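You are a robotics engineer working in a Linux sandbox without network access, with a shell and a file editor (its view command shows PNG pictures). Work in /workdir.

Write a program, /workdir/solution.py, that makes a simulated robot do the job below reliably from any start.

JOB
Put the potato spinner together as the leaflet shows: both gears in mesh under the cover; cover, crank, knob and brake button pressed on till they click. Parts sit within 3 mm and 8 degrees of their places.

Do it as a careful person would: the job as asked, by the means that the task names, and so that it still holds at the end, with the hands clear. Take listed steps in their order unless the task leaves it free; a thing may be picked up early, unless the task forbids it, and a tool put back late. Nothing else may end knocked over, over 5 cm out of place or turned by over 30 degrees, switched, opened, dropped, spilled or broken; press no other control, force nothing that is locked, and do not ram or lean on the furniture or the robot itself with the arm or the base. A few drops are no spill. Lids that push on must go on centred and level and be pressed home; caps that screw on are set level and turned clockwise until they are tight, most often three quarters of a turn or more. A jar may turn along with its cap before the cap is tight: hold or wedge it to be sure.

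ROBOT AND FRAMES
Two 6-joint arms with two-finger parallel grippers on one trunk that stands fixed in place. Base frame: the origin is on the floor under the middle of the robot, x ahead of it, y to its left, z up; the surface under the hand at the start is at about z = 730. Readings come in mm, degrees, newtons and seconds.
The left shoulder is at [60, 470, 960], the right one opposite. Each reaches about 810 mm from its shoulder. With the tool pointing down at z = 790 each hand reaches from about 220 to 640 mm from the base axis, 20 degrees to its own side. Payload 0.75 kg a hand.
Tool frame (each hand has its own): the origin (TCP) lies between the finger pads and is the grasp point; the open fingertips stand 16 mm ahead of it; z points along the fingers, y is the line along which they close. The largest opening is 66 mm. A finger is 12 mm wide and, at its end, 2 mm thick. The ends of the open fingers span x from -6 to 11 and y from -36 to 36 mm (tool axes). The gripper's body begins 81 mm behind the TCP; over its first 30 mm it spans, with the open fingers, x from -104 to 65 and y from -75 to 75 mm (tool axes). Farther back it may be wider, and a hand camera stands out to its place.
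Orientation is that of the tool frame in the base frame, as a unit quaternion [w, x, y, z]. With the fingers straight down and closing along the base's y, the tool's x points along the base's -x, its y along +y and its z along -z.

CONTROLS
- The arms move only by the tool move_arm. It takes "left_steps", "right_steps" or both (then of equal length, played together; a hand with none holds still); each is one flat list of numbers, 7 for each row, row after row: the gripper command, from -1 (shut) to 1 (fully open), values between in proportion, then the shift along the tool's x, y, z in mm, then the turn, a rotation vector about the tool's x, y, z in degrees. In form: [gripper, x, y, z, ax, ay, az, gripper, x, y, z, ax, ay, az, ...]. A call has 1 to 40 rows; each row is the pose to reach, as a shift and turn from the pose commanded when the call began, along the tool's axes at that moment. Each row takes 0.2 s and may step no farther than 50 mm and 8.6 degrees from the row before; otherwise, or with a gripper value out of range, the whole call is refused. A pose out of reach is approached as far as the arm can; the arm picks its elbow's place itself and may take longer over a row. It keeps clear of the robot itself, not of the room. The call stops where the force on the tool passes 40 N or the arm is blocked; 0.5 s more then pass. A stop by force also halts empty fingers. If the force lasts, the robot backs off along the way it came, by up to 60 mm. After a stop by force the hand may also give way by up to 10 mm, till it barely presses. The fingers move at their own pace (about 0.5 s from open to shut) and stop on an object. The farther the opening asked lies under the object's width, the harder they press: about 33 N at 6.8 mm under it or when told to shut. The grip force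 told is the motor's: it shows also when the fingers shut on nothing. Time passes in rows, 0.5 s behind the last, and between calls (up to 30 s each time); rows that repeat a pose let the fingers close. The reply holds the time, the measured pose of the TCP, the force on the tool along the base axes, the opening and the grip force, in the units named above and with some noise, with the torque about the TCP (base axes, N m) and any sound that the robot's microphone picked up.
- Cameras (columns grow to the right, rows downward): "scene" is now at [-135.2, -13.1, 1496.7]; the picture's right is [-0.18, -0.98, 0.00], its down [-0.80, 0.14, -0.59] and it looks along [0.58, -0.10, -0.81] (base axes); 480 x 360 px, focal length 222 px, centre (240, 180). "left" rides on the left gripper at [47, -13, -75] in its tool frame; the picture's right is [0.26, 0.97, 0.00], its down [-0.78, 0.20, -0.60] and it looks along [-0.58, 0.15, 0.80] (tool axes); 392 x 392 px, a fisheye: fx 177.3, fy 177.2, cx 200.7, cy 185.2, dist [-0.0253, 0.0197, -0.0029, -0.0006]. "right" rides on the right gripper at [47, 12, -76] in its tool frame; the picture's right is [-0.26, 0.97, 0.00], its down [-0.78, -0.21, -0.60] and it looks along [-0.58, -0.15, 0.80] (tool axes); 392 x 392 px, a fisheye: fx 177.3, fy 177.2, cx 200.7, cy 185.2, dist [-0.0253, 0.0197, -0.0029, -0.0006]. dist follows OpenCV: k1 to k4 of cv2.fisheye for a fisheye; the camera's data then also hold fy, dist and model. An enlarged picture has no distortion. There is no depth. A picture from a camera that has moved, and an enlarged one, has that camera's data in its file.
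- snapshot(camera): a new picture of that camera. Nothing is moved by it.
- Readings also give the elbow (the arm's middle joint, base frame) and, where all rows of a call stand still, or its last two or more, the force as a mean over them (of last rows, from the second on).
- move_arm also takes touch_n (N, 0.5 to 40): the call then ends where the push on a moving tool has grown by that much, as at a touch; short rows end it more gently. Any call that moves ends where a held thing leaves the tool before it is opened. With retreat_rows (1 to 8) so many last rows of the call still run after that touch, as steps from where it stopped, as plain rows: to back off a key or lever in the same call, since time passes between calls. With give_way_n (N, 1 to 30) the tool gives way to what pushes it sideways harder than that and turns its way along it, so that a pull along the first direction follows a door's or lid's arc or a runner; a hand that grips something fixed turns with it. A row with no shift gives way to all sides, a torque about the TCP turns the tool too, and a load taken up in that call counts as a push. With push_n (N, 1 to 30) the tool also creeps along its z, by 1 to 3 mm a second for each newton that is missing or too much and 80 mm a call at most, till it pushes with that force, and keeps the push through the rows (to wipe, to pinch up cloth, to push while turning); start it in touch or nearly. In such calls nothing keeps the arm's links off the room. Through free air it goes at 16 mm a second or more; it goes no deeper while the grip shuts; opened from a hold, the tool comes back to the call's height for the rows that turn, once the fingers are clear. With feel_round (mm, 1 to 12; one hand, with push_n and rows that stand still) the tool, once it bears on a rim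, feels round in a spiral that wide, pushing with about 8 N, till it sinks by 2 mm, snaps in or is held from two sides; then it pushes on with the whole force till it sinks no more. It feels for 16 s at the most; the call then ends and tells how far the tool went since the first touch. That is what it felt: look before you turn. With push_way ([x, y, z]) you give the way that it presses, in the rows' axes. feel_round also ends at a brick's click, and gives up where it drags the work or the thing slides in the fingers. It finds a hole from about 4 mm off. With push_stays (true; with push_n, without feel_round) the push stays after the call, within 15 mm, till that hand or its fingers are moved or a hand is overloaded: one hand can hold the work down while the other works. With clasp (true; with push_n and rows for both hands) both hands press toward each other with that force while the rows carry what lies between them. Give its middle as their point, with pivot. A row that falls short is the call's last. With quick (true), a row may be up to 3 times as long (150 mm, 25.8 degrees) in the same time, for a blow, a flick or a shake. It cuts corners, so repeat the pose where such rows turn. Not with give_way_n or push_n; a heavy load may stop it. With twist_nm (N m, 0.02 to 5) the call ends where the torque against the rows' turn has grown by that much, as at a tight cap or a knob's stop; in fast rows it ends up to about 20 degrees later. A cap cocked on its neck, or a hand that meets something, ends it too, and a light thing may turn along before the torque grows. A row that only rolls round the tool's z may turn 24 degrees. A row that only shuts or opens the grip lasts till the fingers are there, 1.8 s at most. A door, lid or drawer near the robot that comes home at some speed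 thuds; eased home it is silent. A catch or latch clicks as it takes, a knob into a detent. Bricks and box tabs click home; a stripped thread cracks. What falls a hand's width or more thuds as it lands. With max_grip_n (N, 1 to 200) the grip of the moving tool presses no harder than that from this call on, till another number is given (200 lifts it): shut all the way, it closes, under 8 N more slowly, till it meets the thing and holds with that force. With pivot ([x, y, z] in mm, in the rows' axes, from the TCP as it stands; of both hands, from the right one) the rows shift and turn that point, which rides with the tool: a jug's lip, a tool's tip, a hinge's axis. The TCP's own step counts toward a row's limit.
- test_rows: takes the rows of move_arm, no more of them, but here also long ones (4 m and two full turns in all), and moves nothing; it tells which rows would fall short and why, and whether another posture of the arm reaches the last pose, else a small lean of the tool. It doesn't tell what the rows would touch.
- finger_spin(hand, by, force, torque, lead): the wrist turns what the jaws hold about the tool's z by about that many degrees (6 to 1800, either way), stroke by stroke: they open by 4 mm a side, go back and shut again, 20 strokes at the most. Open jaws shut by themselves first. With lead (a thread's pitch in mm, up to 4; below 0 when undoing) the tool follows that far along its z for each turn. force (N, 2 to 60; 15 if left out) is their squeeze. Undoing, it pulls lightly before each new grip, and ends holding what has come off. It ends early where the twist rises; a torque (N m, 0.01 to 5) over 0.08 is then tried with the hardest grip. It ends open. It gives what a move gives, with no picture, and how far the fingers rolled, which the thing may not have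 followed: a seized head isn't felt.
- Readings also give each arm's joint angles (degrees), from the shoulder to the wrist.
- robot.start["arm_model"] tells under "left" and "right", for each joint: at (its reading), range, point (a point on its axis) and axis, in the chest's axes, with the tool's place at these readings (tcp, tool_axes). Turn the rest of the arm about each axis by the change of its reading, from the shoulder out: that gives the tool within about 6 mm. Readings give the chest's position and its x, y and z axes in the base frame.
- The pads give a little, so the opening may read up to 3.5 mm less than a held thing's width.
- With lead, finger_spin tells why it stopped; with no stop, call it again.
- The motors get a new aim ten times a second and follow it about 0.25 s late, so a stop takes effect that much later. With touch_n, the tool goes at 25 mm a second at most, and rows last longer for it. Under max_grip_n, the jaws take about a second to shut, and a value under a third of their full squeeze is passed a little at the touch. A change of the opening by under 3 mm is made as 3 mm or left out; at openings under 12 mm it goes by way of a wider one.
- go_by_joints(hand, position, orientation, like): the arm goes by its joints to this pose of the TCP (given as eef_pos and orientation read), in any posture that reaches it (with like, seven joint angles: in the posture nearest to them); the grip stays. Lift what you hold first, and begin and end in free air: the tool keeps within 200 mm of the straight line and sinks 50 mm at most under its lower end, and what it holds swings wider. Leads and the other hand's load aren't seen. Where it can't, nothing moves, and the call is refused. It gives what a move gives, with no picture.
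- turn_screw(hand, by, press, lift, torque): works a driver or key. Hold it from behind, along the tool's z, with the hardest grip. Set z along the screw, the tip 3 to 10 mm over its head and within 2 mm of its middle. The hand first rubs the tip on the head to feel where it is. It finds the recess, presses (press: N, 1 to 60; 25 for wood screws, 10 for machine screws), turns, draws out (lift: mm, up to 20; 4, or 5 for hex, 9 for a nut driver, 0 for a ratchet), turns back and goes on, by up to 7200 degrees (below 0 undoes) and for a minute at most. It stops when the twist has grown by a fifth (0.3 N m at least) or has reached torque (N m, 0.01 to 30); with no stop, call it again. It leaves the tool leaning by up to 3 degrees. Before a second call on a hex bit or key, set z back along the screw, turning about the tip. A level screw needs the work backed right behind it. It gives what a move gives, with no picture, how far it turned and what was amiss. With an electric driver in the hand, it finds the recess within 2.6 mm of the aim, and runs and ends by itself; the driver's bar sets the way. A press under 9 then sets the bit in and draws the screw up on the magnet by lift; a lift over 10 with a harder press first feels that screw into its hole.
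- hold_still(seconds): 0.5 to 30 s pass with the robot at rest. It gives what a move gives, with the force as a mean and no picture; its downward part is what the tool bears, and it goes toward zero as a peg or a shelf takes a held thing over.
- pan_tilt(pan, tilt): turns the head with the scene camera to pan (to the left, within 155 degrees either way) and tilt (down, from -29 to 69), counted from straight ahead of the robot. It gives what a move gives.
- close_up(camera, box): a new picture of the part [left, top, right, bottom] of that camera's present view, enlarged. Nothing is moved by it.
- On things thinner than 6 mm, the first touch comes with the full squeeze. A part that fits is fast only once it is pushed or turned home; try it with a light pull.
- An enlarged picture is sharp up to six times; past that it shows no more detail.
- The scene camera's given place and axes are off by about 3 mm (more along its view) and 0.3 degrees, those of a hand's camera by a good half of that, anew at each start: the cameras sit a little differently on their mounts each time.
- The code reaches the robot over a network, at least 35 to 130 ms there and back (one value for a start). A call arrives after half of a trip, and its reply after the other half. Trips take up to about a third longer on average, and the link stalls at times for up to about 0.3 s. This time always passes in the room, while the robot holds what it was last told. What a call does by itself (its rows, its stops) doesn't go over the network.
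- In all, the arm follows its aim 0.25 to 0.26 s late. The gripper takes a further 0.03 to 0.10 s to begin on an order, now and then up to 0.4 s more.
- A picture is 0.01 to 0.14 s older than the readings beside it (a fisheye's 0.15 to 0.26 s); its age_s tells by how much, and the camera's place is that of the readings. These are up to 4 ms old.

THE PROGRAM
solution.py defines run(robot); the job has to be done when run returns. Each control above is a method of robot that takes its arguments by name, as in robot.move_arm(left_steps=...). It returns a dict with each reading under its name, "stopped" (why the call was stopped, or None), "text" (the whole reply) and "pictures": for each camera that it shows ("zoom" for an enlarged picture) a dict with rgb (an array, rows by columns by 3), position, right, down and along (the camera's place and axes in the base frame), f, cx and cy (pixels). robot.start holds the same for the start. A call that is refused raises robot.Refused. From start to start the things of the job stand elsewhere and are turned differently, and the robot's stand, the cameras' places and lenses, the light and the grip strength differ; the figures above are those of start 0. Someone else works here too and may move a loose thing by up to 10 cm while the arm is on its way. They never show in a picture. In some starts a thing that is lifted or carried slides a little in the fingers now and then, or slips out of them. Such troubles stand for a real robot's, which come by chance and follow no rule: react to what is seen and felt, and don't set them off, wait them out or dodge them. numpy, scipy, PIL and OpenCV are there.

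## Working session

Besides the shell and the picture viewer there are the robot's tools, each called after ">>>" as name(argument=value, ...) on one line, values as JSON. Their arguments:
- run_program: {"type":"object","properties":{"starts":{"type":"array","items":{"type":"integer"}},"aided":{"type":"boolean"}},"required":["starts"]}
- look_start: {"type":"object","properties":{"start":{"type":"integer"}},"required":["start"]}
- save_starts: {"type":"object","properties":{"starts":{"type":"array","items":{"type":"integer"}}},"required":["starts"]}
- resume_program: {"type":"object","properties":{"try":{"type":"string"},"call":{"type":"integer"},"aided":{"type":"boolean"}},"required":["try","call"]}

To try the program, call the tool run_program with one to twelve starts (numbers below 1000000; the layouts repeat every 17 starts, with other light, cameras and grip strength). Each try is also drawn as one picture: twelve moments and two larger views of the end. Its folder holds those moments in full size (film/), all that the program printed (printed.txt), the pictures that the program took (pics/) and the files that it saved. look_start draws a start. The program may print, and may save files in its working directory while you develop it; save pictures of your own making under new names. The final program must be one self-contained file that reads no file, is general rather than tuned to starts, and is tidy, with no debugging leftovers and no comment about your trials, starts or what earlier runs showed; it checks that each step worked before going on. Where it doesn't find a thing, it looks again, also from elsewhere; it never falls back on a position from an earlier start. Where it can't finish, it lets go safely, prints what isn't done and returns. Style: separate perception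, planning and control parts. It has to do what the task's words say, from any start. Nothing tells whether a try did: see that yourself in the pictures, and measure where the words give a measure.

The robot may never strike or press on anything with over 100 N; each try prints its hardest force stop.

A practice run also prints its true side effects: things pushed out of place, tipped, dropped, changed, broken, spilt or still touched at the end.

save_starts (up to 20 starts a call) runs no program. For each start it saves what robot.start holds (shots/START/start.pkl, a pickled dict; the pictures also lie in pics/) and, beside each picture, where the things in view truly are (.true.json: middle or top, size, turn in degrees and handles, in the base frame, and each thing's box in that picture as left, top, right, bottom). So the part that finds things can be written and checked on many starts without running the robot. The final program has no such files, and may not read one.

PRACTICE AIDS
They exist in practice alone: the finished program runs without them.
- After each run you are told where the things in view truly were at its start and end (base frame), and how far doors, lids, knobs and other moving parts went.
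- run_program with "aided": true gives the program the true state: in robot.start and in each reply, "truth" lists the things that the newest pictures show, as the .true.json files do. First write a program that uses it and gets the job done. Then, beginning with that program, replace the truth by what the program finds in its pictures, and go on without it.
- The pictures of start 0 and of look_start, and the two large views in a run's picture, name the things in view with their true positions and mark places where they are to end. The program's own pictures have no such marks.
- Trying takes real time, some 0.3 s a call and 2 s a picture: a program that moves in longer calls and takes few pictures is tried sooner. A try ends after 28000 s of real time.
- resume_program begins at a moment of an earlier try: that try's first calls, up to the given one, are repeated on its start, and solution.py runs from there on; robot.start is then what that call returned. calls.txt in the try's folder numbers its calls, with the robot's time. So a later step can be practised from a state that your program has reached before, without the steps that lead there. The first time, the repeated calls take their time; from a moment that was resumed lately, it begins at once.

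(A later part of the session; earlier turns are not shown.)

View /workdir/pics/a.png

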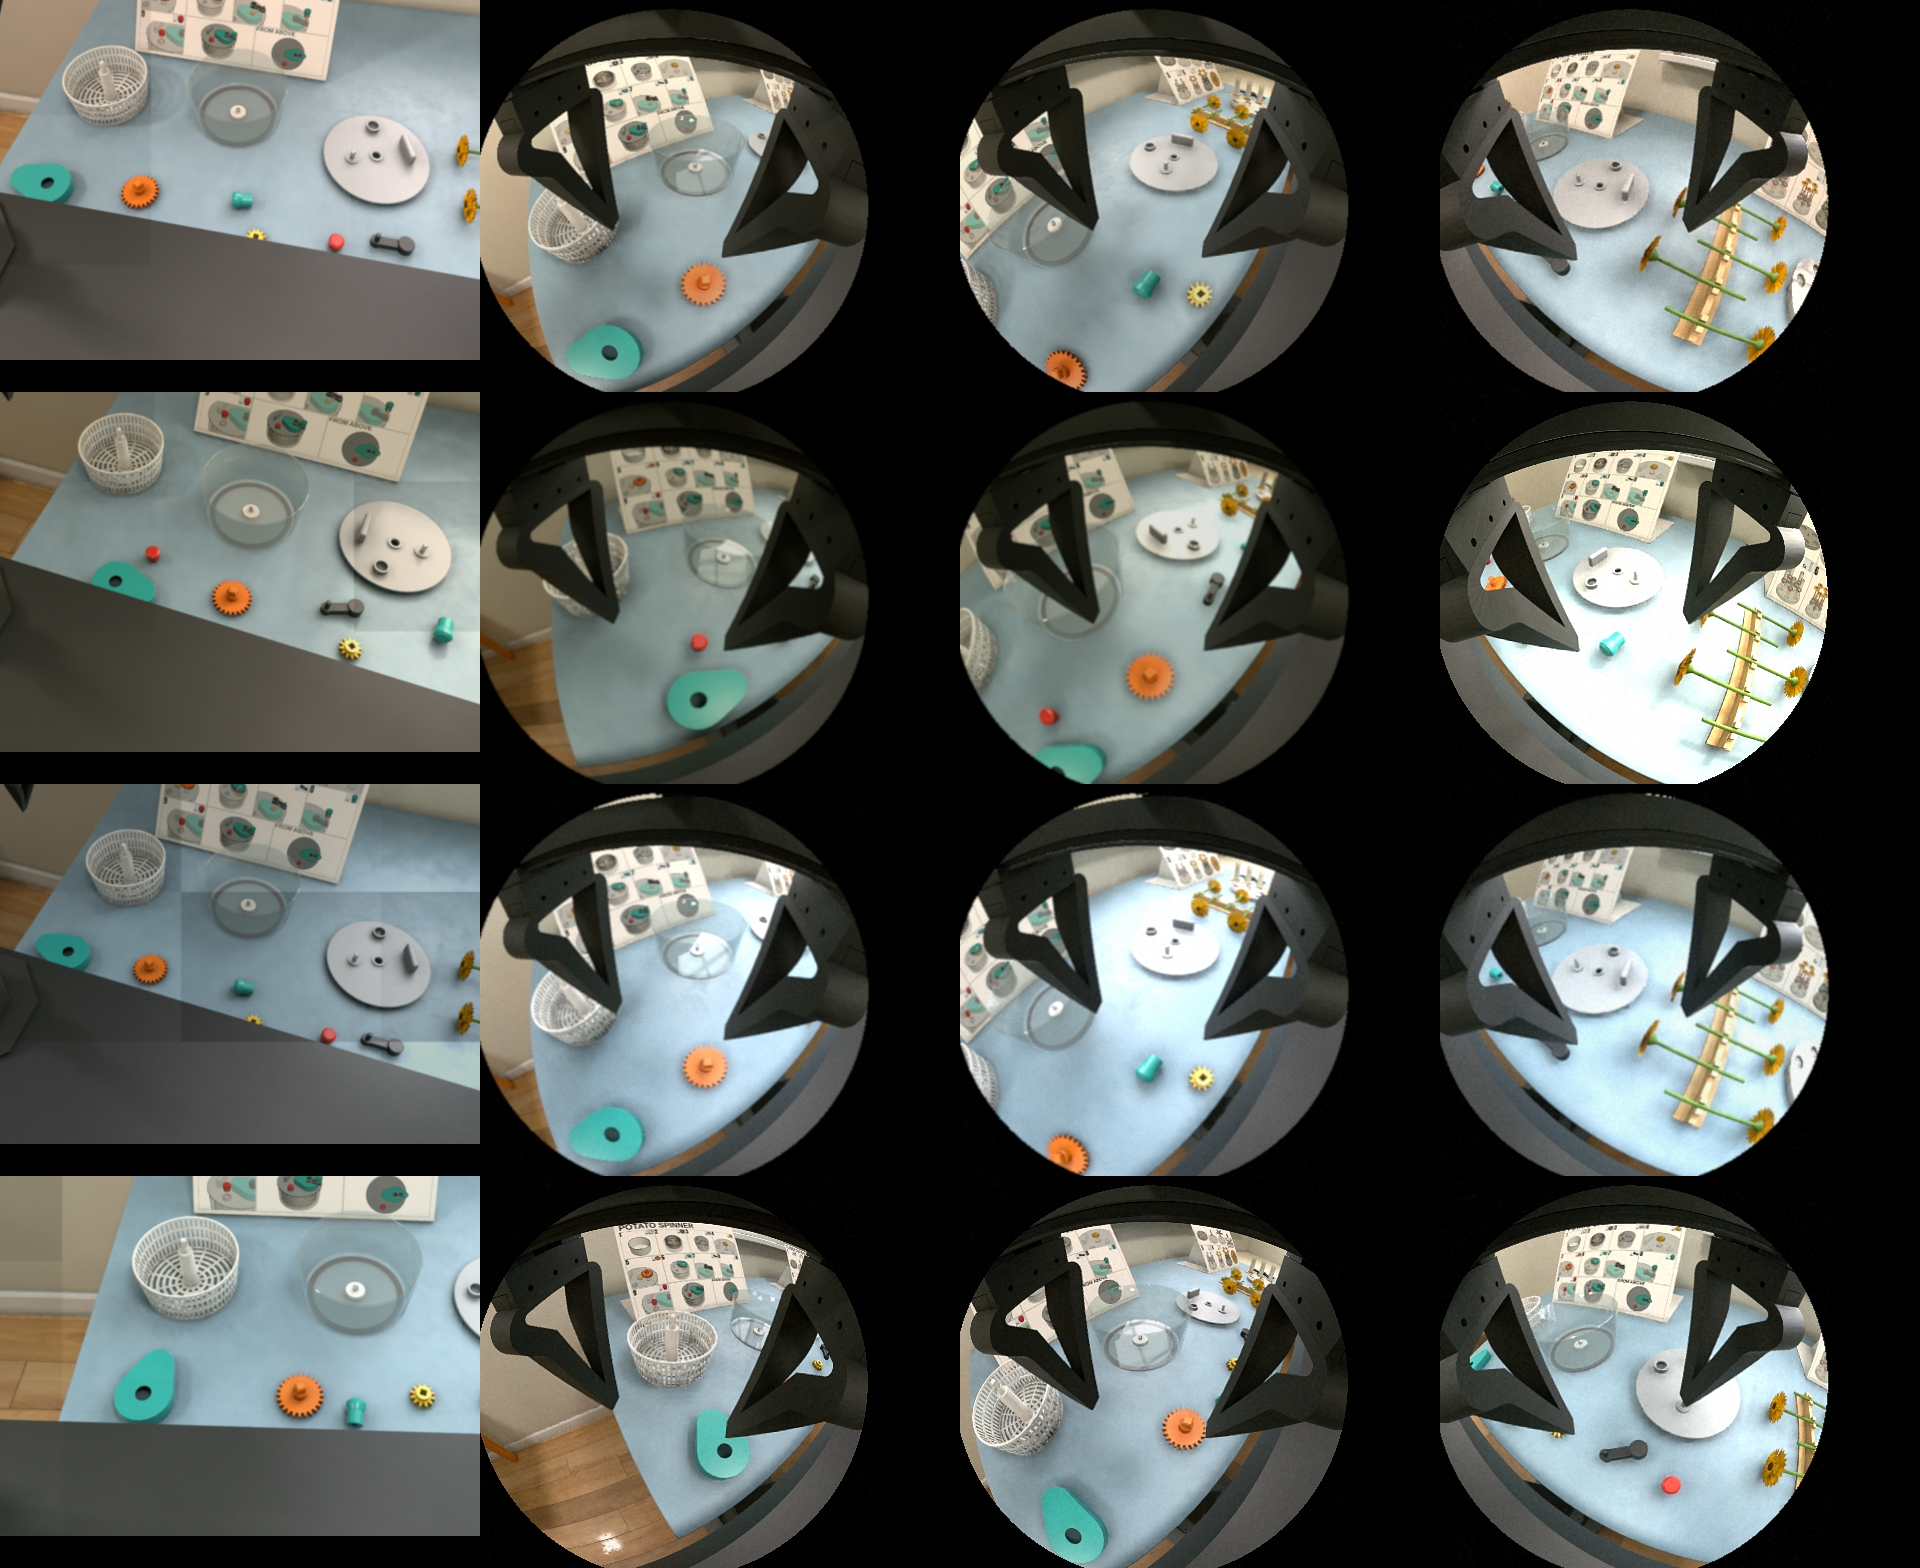

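```bash
cd /workdir; ls; wc -l src/*.py dev/*.py
```

```text
dev
pics
runs
shots
solution.py
src
start0
    81 src/a_geometry.py
   114 src/b_shapes.py
   224 src/c_fit.py
   117 src/d_parts.py
    63 src/e_linkage.py
    97 src/f_space.py
   147 src/g_sight.py
   132 src/h_arm.py
   101 src/i_plan.py
   144 src/j_hand.py
    23 dev/dbg.py
    81 dev/ex.py
    16 dev/fake.py
    68 dev/hooks.py
    79 dev/lib0.py
    27 dev/maps.py
    40 dev/models0.py
    24 dev/models1.py
    23 dev/models2.py
    44 dev/pfit.py
    21 dev/rec.py
    12 dev/sheet.py
    30 dev/t1.py
    12 dev/t10.py
    17 dev/t11.py
    18 dev/t12.py
    19 dev/t13.py
    14 dev/t14.py
    14 dev/t15.py
    23 dev/t16.py
     7 dev/t17.py
    17 dev/t2.py
    32 dev/t3.py
    35 dev/t4.py
    14 dev/t5.py
    13 dev/t6.py
    32 dev/t7.py
    18 dev/t8.py
    16 dev/t9.py
     8 dev/vs.py
    10 dev/world.py
  2027 total
```

```bash
cd /workdir; cat src/a_geometry.py src/b_shapes.py src/c_fit.py
```

```text
import cv2
import numpy as np
from scipy.spatial.transform import Rotation

# ============================================================================
# Geometry. Poses are 4 x 4 matrices; lengths are in mm and angles in degrees.
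# ============================================================================

UP = np.array([0.0, 0.0, 1.0])


def rotation(vector):
    return cv2.Rodrigues(np.radians(np.asarray(vector, float)))[0]


def rotation_vector(matrix):
    return np.degrees(Rotation.from_matrix(matrix[:3, :3]).as_rotvec())


def pose(position=(0, 0, 0), axes=None):
    result = np.eye(4)
    result[:3, 3] = position
    if axes is not None:
        result[:3, :3] = axes
    return result


def turn(x=0.0, y=0.0, z=0.0):
    return pose(axes=rotation([x, y, z]))


def shift(x=0.0, y=0.0, z=0.0):
    return pose([x, y, z])


def inverse(frame):
    return pose(-frame[:3, :3].T @ frame[:3, 3], frame[:3, :3].T)


def apply(frame, points):
    return np.asarray(points, float) @ frame[:3, :3].T + frame[:3, 3]


def unit(vectors):
    vectors = np.asarray(vectors, float)
    return vectors / (np.linalg.norm(vectors, axis=-1, keepdims=True) + 1e-12)


def length(vector):
    return float(np.linalg.norm(vector))


def wrap(angle, period=360.0):
    return (angle + period / 2) % period - period / 2


def heading(vector):
    return float(np.degrees(np.arctan2(vector[1], vector[0])))


def angle_between(a, b):
    return float(np.degrees(np.arccos(np.clip(unit(a) @ unit(b), -1, 1))))


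def nudged(frame, step):
    """The frame shifted and turned about its own origin, along its parent's axes."""
    return pose(frame[:3, 3] + step[:3], rotation(step[3:]) @ frame[:3, :3])


def difference(goal, frame):
    """The step by which `nudged` takes the frame to the goal."""
    return np.r_[goal[:3, 3] - frame[:3, 3], rotation_vector(goal[:3, :3] @ frame[:3, :3].T)]


def tipped(source, goal):
    """The least rotation that takes one direction to another."""
    return rotation(unit(np.cross(source, goal)) * angle_between(source, goal))


def levelled(frame):
    return pose(frame[:3, 3], tipped(frame[:3, 2], UP) @ frame[:3, :3])
from a_geometry import *
# ============================================================================
# Perception: shapes
# ============================================================================


class Shape:
    """A solid made of lofts (stacks of rings), which knows its visible contours."""

    def __init__(self, *lofts):
        self.lofts = lofts
        columns = zip(*(self._facets(np.asarray(rings, float)) for rings in lofts))
        self.start, self.end, self.face_a, self.face_b, self.triangles = map(np.concatenate, columns)
        self.crease = np.sum(self.face_a * self.face_b, axis=1) < np.cos(np.radians(22))
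        self.points = np.concatenate([np.reshape(rings, (-1, 3)) for rings in lofts])
        self.middle = (self.points.min(axis=0) + self.points.max(axis=0)) / 2
        self.radius = np.linalg.norm(self.points - self.middle, axis=1).max()

    @staticmethod
    def _facets(rings):
        ahead = np.roll(rings, -1, axis=1)
        normals = unit(np.cross(ahead[1:] - rings[:-1], rings[1:] - ahead[:-1]))
        none = np.zeros_like(normals[:1])
        start, end, face_a, face_b = (np.concatenate(pair).reshape(-1, 3) for pair in (
            (rings, rings[:-1]), (ahead, rings[1:]),
            (none, normals, normals), (normals, none, np.roll(normals, 1, axis=1))))
        real = np.linalg.norm(end - start, axis=1) > 1e-6
        triangles = np.concatenate([np.stack([rings[:-1], ahead[:-1], ahead[1:]], axis=2),
                                    np.stack([rings[:-1], ahead[1:], rings[1:]], axis=2)]).reshape(-1, 3, 3)
        area = np.linalg.norm(np.cross(triangles[:, 1] - triangles[:, 0], triangles[:, 2] - triangles[:, 0]), axis=1)
        return start[real], end[real], face_a[real], face_b[real], triangles[area > 1e-6]

    def contour(self, eye, spacing):
        """Points about `spacing` radians apart, as seen from the eye, on creases and outlines; and their tangents."""
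        front_a = np.sum(self.face_a * (eye - self.start), axis=1) > 0
        front_b = np.sum(self.face_b * (eye - self.start), axis=1) > 0
        edges = np.flatnonzero((front_a != front_b) | (self.crease & (front_a | front_b)))
        start, end = self.start[edges], self.end[edges]
        spans = np.linalg.norm(unit(end - eye) - unit(start - eye), axis=1)
        ends = np.cumsum(spans)
        marks = np.arange(spacing / 2, ends[-1], spacing)
        index = np.searchsorted(ends, marks)
        share = 1 - (ends[index] - marks) / spans[index]
        self.last = edges[index], share
        return start[index] + (end - start)[index] * share[:, None], unit(end - start)[index]

    def hides(self, eye, points, slack=0.4):
        """Which points lie behind the solid as seen from the eye, all in the solid's own frame."""
        rays, hidden = unit(points - eye), np.zeros(len(points), bool)
        if not np.any(np.linalg.norm(np.cross(rays, self.middle - eye), axis=1) < self.radius):
            return hidden
        corners = self.triangles - eye
        normals = np.cross(corners[:, 1] - corners[:, 0], corners[:, 2] - corners[:, 0])
        depth = np.sum(normals * corners[:, 0], axis=1)
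        corners, normals, depth = corners[depth < 0], normals[depth < 0], depth[depth < 0]
        inside = np.ones((len(points), len(corners)), bool)
        for k in range(3):
            inside &= rays @ unit(np.cross(corners[:, k], corners[:, k - 2])).T < 1e-9
        ray, facet = np.nonzero(inside)
        reach = depth[facet] / np.minimum(np.sum(rays[ray] * normals[facet], axis=1), -1e-12)
        hidden[ray[reach < np.linalg.norm(points - eye, axis=1)[ray] - slack]] = True
        return hidden

    def skin(self, spacing):
        """Points about so far apart all over the surface."""
        a, b, c = np.moveaxis(self.triangles, 1, 0)
        areas = np.cumsum(np.linalg.norm(np.cross(b - a, c - a), axis=1) / 2)
        index = np.searchsorted(areas, np.arange(0, areas[-1], spacing ** 2 / 4))
        u, v = np.random.default_rng(0).random((2, len(index), 1))
        u, v = np.where(u + v > 1, 1 - u, u), np.where(u + v > 1, 1 - v, v)
        points = np.r_[self.points, a[index] + u * (b - a)[index] + v * (c - a)[index]]
        return points[np.unique(np.round(points / spacing), axis=0, return_index=True)[1]]


def circle(radius, sides=32):
    angles = np.arange(sides) * 2 * np.pi / sides
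    return radius * np.c_[np.cos(angles), np.sin(angles)]


def square(half_width, sides=32):
    ring = circle(1.0, sides)
    return half_width * ring / np.abs(ring).max(axis=1, keepdims=True)


def oblong(half_x, half_y):
    return np.array([[1, 1], [-1, 1], [-1, -1], [1, -1]]) * [half_x, half_y]


def loft(*levels, at=(0, 0)):
    """Rings from (outline, height) pairs, which run from the bottom outward, up and inward."""
    return np.array([np.c_[outline + at, np.full(len(outline), z)] for outline, z in levels])


def lathe(*profile, at=(0, 0), sides=32):
    return loft(*[(circle(radius, sides), z) for radius, z in profile], at=at)


def prism(outline, bottom, top, at=(0, 0)):
    return loft((outline * 0, bottom), (outline, bottom), (outline, top), (outline * 0, top), at=at)


def gear_outline(teeth, flank, phase=0.0):
    """`flank` lists the radius and the half width of a tooth from its root to its tip."""
    radius, half_width = np.array(flank, float).T
    half = np.arcsin(half_width / radius)
    angles = (np.r_[-half, half[::-1]] + np.arange(teeth)[:, None] * 2 * np.pi / teeth).ravel() + np.radians(phase)
    return np.tile(np.r_[radius, radius[::-1]], teeth)[:, None] * np.c_[np.cos(angles), np.sin(angles)]


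def pear_outline(large, small, span, sides=20):
    """Round a large circle at the origin and a small one `span` along -x."""
    tangent = np.pi / 2 + np.arcsin((large - small) / span)
    a, b = np.linspace(-tangent, tangent, sides), np.linspace(tangent, 2 * np.pi - tangent, sides * 3 // 5)
    return np.r_[large * np.c_[np.cos(a), np.sin(a)], small * np.c_[np.cos(b), np.sin(b)] - [span, 0]]
from b_shapes import *
import copy
# ============================================================================
# Perception: pictures, and fitting shapes to their edges
# ============================================================================


def tones_of(rgb):
    return cv2.GaussianBlur(np.sqrt(rgb.astype(np.float32) + 6) * 20, (0, 0), 0.7)


class View:
    """A picture with its camera's lens and pose."""

    def __init__(self, picture, frame=None):
        self.rgb = np.ascontiguousarray(picture["rgb"], np.uint8)
        self.focal = np.array([picture["f"], picture.get("fy", picture["f"])], float)
        self.centre = np.array([picture["cx"], picture["cy"]], float)
        self.distortion = picture.get("dist") if picture.get("model") == "fisheye" else None
        self.size = np.array(self.rgb.shape[1::-1])
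        self.frame = camera_frame(picture) if frame is None else frame
        self.tones, self.maps, self.blockers = tones_of(self.rgb), None, []

    @property
    def eye(self):
        return self.frame[:3, 3]

    def scale_at(self, point):
        """Pixels for each mm."""
        return self.focal[0] / length(point - self.eye)

    def shrunk(self, factor):
        small = copy.copy(self)
        small.size = np.round(self.size * factor).astype(int)
        small.focal, small.centre = self.focal * small.size / self.size, self.centre * small.size / self.size
        small.rgb = cv2.resize(self.rgb, tuple(small.size), interpolation=cv2.INTER_AREA)
        small.tones, small.maps = tones_of(small.rgb), None
        return small

    def _bend(self, angle):
        k = self.distortion
        return angle * (1 + angle ** 2 * (k[0] + angle ** 2 * (k[1] + angle ** 2 * (k[2] + angle ** 2 * k[3]))))

    def project(self, points):
        local = (np.asarray(points, float) - self.eye) @ self.frame[:3, :3]
        if self.distortion is None:
            flat = local[..., :2] / np.maximum(local[..., 2:], 1e-3)
        else:
            radius = np.linalg.norm(local[..., :2], axis=-1, keepdims=True) + 1e-9
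            flat = local[..., :2] / radius * self._bend(np.minimum(np.arctan2(radius, local[..., 2:]), 1.5))
        return flat * self.focal + self.centre - PIXEL_CENTRE

    def rays(self, pixels):
        flat = (np.asarray(pixels, float) + PIXEL_CENTRE - self.centre) / self.focal
        if self.distortion is None:
            depth = np.ones_like(flat[..., :1])
        else:
            radius = np.linalg.norm(flat, axis=-1, keepdims=True) + 1e-9
            angle = radius.copy()
            for _ in range(6):
                angle += radius - self._bend(np.minimum(angle, 1.5))
            flat, depth = flat / radius * np.sin(angle), np.cos(angle)
        return unit(np.concatenate([flat, depth], axis=-1)) @ self.frame[:3, :3].T

    def on_level(self, pixels, height):
        rays = self.rays(pixels)
        return self.eye + rays * (height - self.eye[2]) / np.minimum(rays[..., 2:], -1e-3)

    def shows(self, pixels, margin=3):
        inside = np.all((pixels > margin) & (pixels < self.size - 1 - margin), axis=-1)
        if self.distortion is not None:
            inside &= np.linalg.norm(pixels - self.centre, axis=-1) < self.focal[0] - margin
        return inside

    def box_for(self, corners):
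        """The box of pixels that spans two corners of the undistorted picture, whose focal length is 1."""
        box = corners.copy()
        for _ in range(30):
            grid = np.stack(np.meshgrid(*np.linspace(*box, 9).T), axis=-1).reshape(-1, 2)
            rays = self.rays(grid * self.focal + self.centre - PIXEL_CENTRE) @ self.frame[:3, :3]
            flat = rays[:, :2] / np.maximum(rays[:, 2:], 0.3)
            box += (corners - [flat.min(axis=0), flat.max(axis=0)]) / (1 + np.sum(np.abs(corners).max(axis=0) ** 2))
        return np.clip(box * self.focal + self.centre, 0, self.size)

    def sample(self, image, pixels):
        pixels = np.asarray(pixels, np.float32)
        return cv2.remap(image, pixels[..., 0], pixels[..., 1], cv2.INTER_LINEAR, borderMode=cv2.BORDER_REPLICATE)


PIXEL_CENTRE = 0.5


def camera_frame(picture):
    axes = np.column_stack([picture["right"], picture["down"], picture["along"]])
    return pose(picture["position"], Rotation.from_matrix(axes).as_matrix())


class Contour:
    """The visible contour of a shape at a pose, as points with their normals in a view."""

    def __init__(self, view, shape, frame, others=(), spacing=3.0, most=700):
        eye = apply(inverse(frame), view.eye)
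        points, tangents = shape.contour(eye, spacing / view.focal[0])
        keep = np.flatnonzero(view.shows(view.project(apply(frame, points))))
        keep = keep[::1 + len(keep) // (2 * most)]
        keep = keep[~shape.hides(eye, points[keep])]
        self.unhidden = len(keep)
        for other, place in [*others, *view.blockers]:
            into = inverse(place)
            keep = keep[~other.hides(apply(into, view.eye), apply(into @ frame, points[keep]))]
        self.keep = keep
        self.view, self.points = view, points[keep]
        self.pixels = view.project(apply(frame, self.points))
        self.along = unit(view.project(apply(frame, self.points + 0.05 * tangents[keep])) - self.pixels)
        self.normals = np.c_[self.along[:, 1], -self.along[:, 0]]

    def find_edges(self, reach, kept=4):
        """Looks along each normal for the strongest steps in colour."""
        offsets = np.arange(-reach - 1, reach + 1.01, 0.5)
        line = self.pixels[:, None] + offsets[None, :, None] * self.normals[:, None]
        profile = sum(self.view.sample(self.view.tones, line + side * self.along[:, None]) for side in (-1.2, 0, 1.2)) / 3
        slope = np.linalg.norm(profile[:, 2:] - profile[:, :-2], axis=2)
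        before, middle, after = slope[:, :-2], slope[:, 1:-1], slope[:, 2:]
        peaks = np.where((middle >= before) & (middle > after), middle, 0)
        best = np.argsort(-peaks, axis=1)[:, :kept]
        before, middle, after, peaks = (np.take_along_axis(a, best, 1) for a in (before, middle, after, peaks))
        self.offsets = offsets[2:-2][best] + 0.25 * (before - after) / np.minimum(before - 2 * middle + after, -1e-6)
        self.strength = peaks ** 3 / (peaks ** 3 + FAINT_EDGE ** 3) * np.sqrt(peaks / (peaks.max(1, keepdims=True) + 1e-6))

    def moved(self, frame):
        """How far the points lie along their normals when the shape is at another pose."""
        return np.sum((self.view.project(apply(frame, self.points)) - self.pixels) * self.normals, axis=1)

    def match(self, frame, sigma):
        """For each point, its distance from the edges near it and how surely they are its own."""
        misses = self.offsets - self.moved(frame)[:, None]
        odds = self.strength * np.exp(-0.5 * (misses / sigma) ** 2)
        total = odds.sum(axis=1)
        return (odds * misses).sum(axis=1) / (total + 1e-9), total / (total + 0.15)

    def gradient(self, frame):
        base = self.moved(frame)
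        return np.column_stack([(self.moved(nudged(frame, step)) - base) * 100 for step in np.eye(6) / 100])


FAINT_EDGE = 4.0


def leeway(across, along, tilt, spin, axis=UP):
    """The information matrix of a pose that is known to so many mm and degrees about an axis."""
    on_axis = np.outer(axis, axis)
    matrix = np.zeros((6, 6))
    matrix[:3, :3] = (np.eye(3) - on_axis) / across ** 2 + on_axis / along ** 2
    matrix[3:, 3:] = (np.eye(3) - on_axis) / tilt ** 2 + on_axis / spin ** 2
    return matrix


class Fit:
    """The pose of a shape that best explains the edges in some views, starting from a guess."""

    def __init__(self, views, shape, guess, prior, others=(), reach=8.0, expected=None):
        self.frame, self.score, self.count, self.information = guess, 0.0, 0, prior
        expected = guess if expected is None else expected
        stages = [reach / 2 ** k for k in range(4) if reach / 2 ** k > 3] + [3.0, 2.5]
        for stage in stages:
            contours = [Contour(view, shape, self.frame, others) for view in views]
            contours = [contour for contour in contours if len(contour.points) >= 8]
            if not contours:
                self.score, self.count = 0.0, 0
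                return
            for contour in contours:
                contour.find_edges(np.ceil(stage))
            gradient = np.concatenate([contour.gradient(self.frame) for contour in contours])
            for sigma in np.geomspace(stage / 2, stage / 4, 5):
                miss, trust = map(np.concatenate, zip(*(contour.match(self.frame, sigma) for contour in contours)))
                weight = trust / (sigma ** 2 * max(1.0, len(trust) / 40))
                self.information = prior + gradient.T @ (gradient * weight[:, None])
                step = np.linalg.solve(self.information,
                                       gradient.T @ (weight * miss) + prior @ difference(expected, self.frame))
                self.frame = nudged(self.frame, step)
        self.score, self.count, self.contours = float(trust.mean()), len(trust), contours
        self.rms = float(np.sqrt(np.sum(trust * miss ** 2) / (trust.sum() + 1e-9)))


def edge_maps(view, directions=8):
    """For each direction of the normal, how surely each pixel lies on or next to such an edge."""
    if view.maps is None:
        dx, dy = (cv2.Sobel(view.tones, cv2.CV_32F, *order, scale=1 / 8) for order in ((1, 0), (0, 1)))
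        view.maps = []
        for angle in np.arange(directions) * np.pi / directions:
            across = np.linalg.norm(dx * np.cos(angle) + dy * np.sin(angle), axis=2)
            along = np.linalg.norm(dy * np.cos(angle) - dx * np.sin(angle), axis=2)
            slope = np.maximum(across - 1.5 * along, 0)
            sure = slope ** 2 / (slope ** 2 + FAINT_EDGE ** 2)
            view.maps.append(cv2.GaussianBlur(sure, (0, 0), 1.2) - 0.7 * cv2.GaussianBlur(sure, (0, 0), 6))
        view.maps = np.array(view.maps, np.float32)
    return view.maps


def edge_kinds(contour, maps):
    return np.round(np.arctan2(contour.normals[:, 1], contour.normals[:, 0]) / np.pi * len(maps)).astype(int) % len(maps)


def rate(view, shape, frame, guesses, others=()):
    """How well the contour that the shape has at one pose lies on edges at each of many poses near it."""
    contour, maps = Contour(view, shape, frame, others, 2.5, most=80), edge_maps(view)
    pixels = view.project(contour.points @ np.swapaxes(guesses[:, :3, :3], 1, 2) + guesses[:, None, :3, 3])
    columns, rows = np.moveaxis(np.clip(np.round(pixels).astype(int), 0, view.size - 1), -1, 0)
    return maps[edge_kinds(contour, maps), rows, columns].sum(axis=1) / max(1, len(contour.points))


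def slide(view, shape, frame, radius, others=(), spacing=4.0):
    """Slides the shape's contour over the picture. Returns the best score and the pixel shift that gives it."""
    contour = Contour(view, shape, frame, others, spacing, most=200)
    if len(contour.points) < 8:
        return 0.0, np.zeros(2)
    maps, radius = edge_maps(view), int(radius)
    padded = np.pad(maps, ((0, 0), (radius, radius), (radius, radius)))
    kinds = edge_kinds(contour, maps)
    total = np.zeros((2 * radius + 1, 2 * radius + 1), np.float32)
    for kind, (column, row) in zip(kinds, np.round(contour.pixels).astype(int)):
        total += padded[kind, row:row + 2 * radius + 1, column:column + 2 * radius + 1]
    row, column = np.unravel_index(total.argmax(), total.shape)
    return float(total.max() / len(kinds)), np.array([column - radius, row - radius], float)
```

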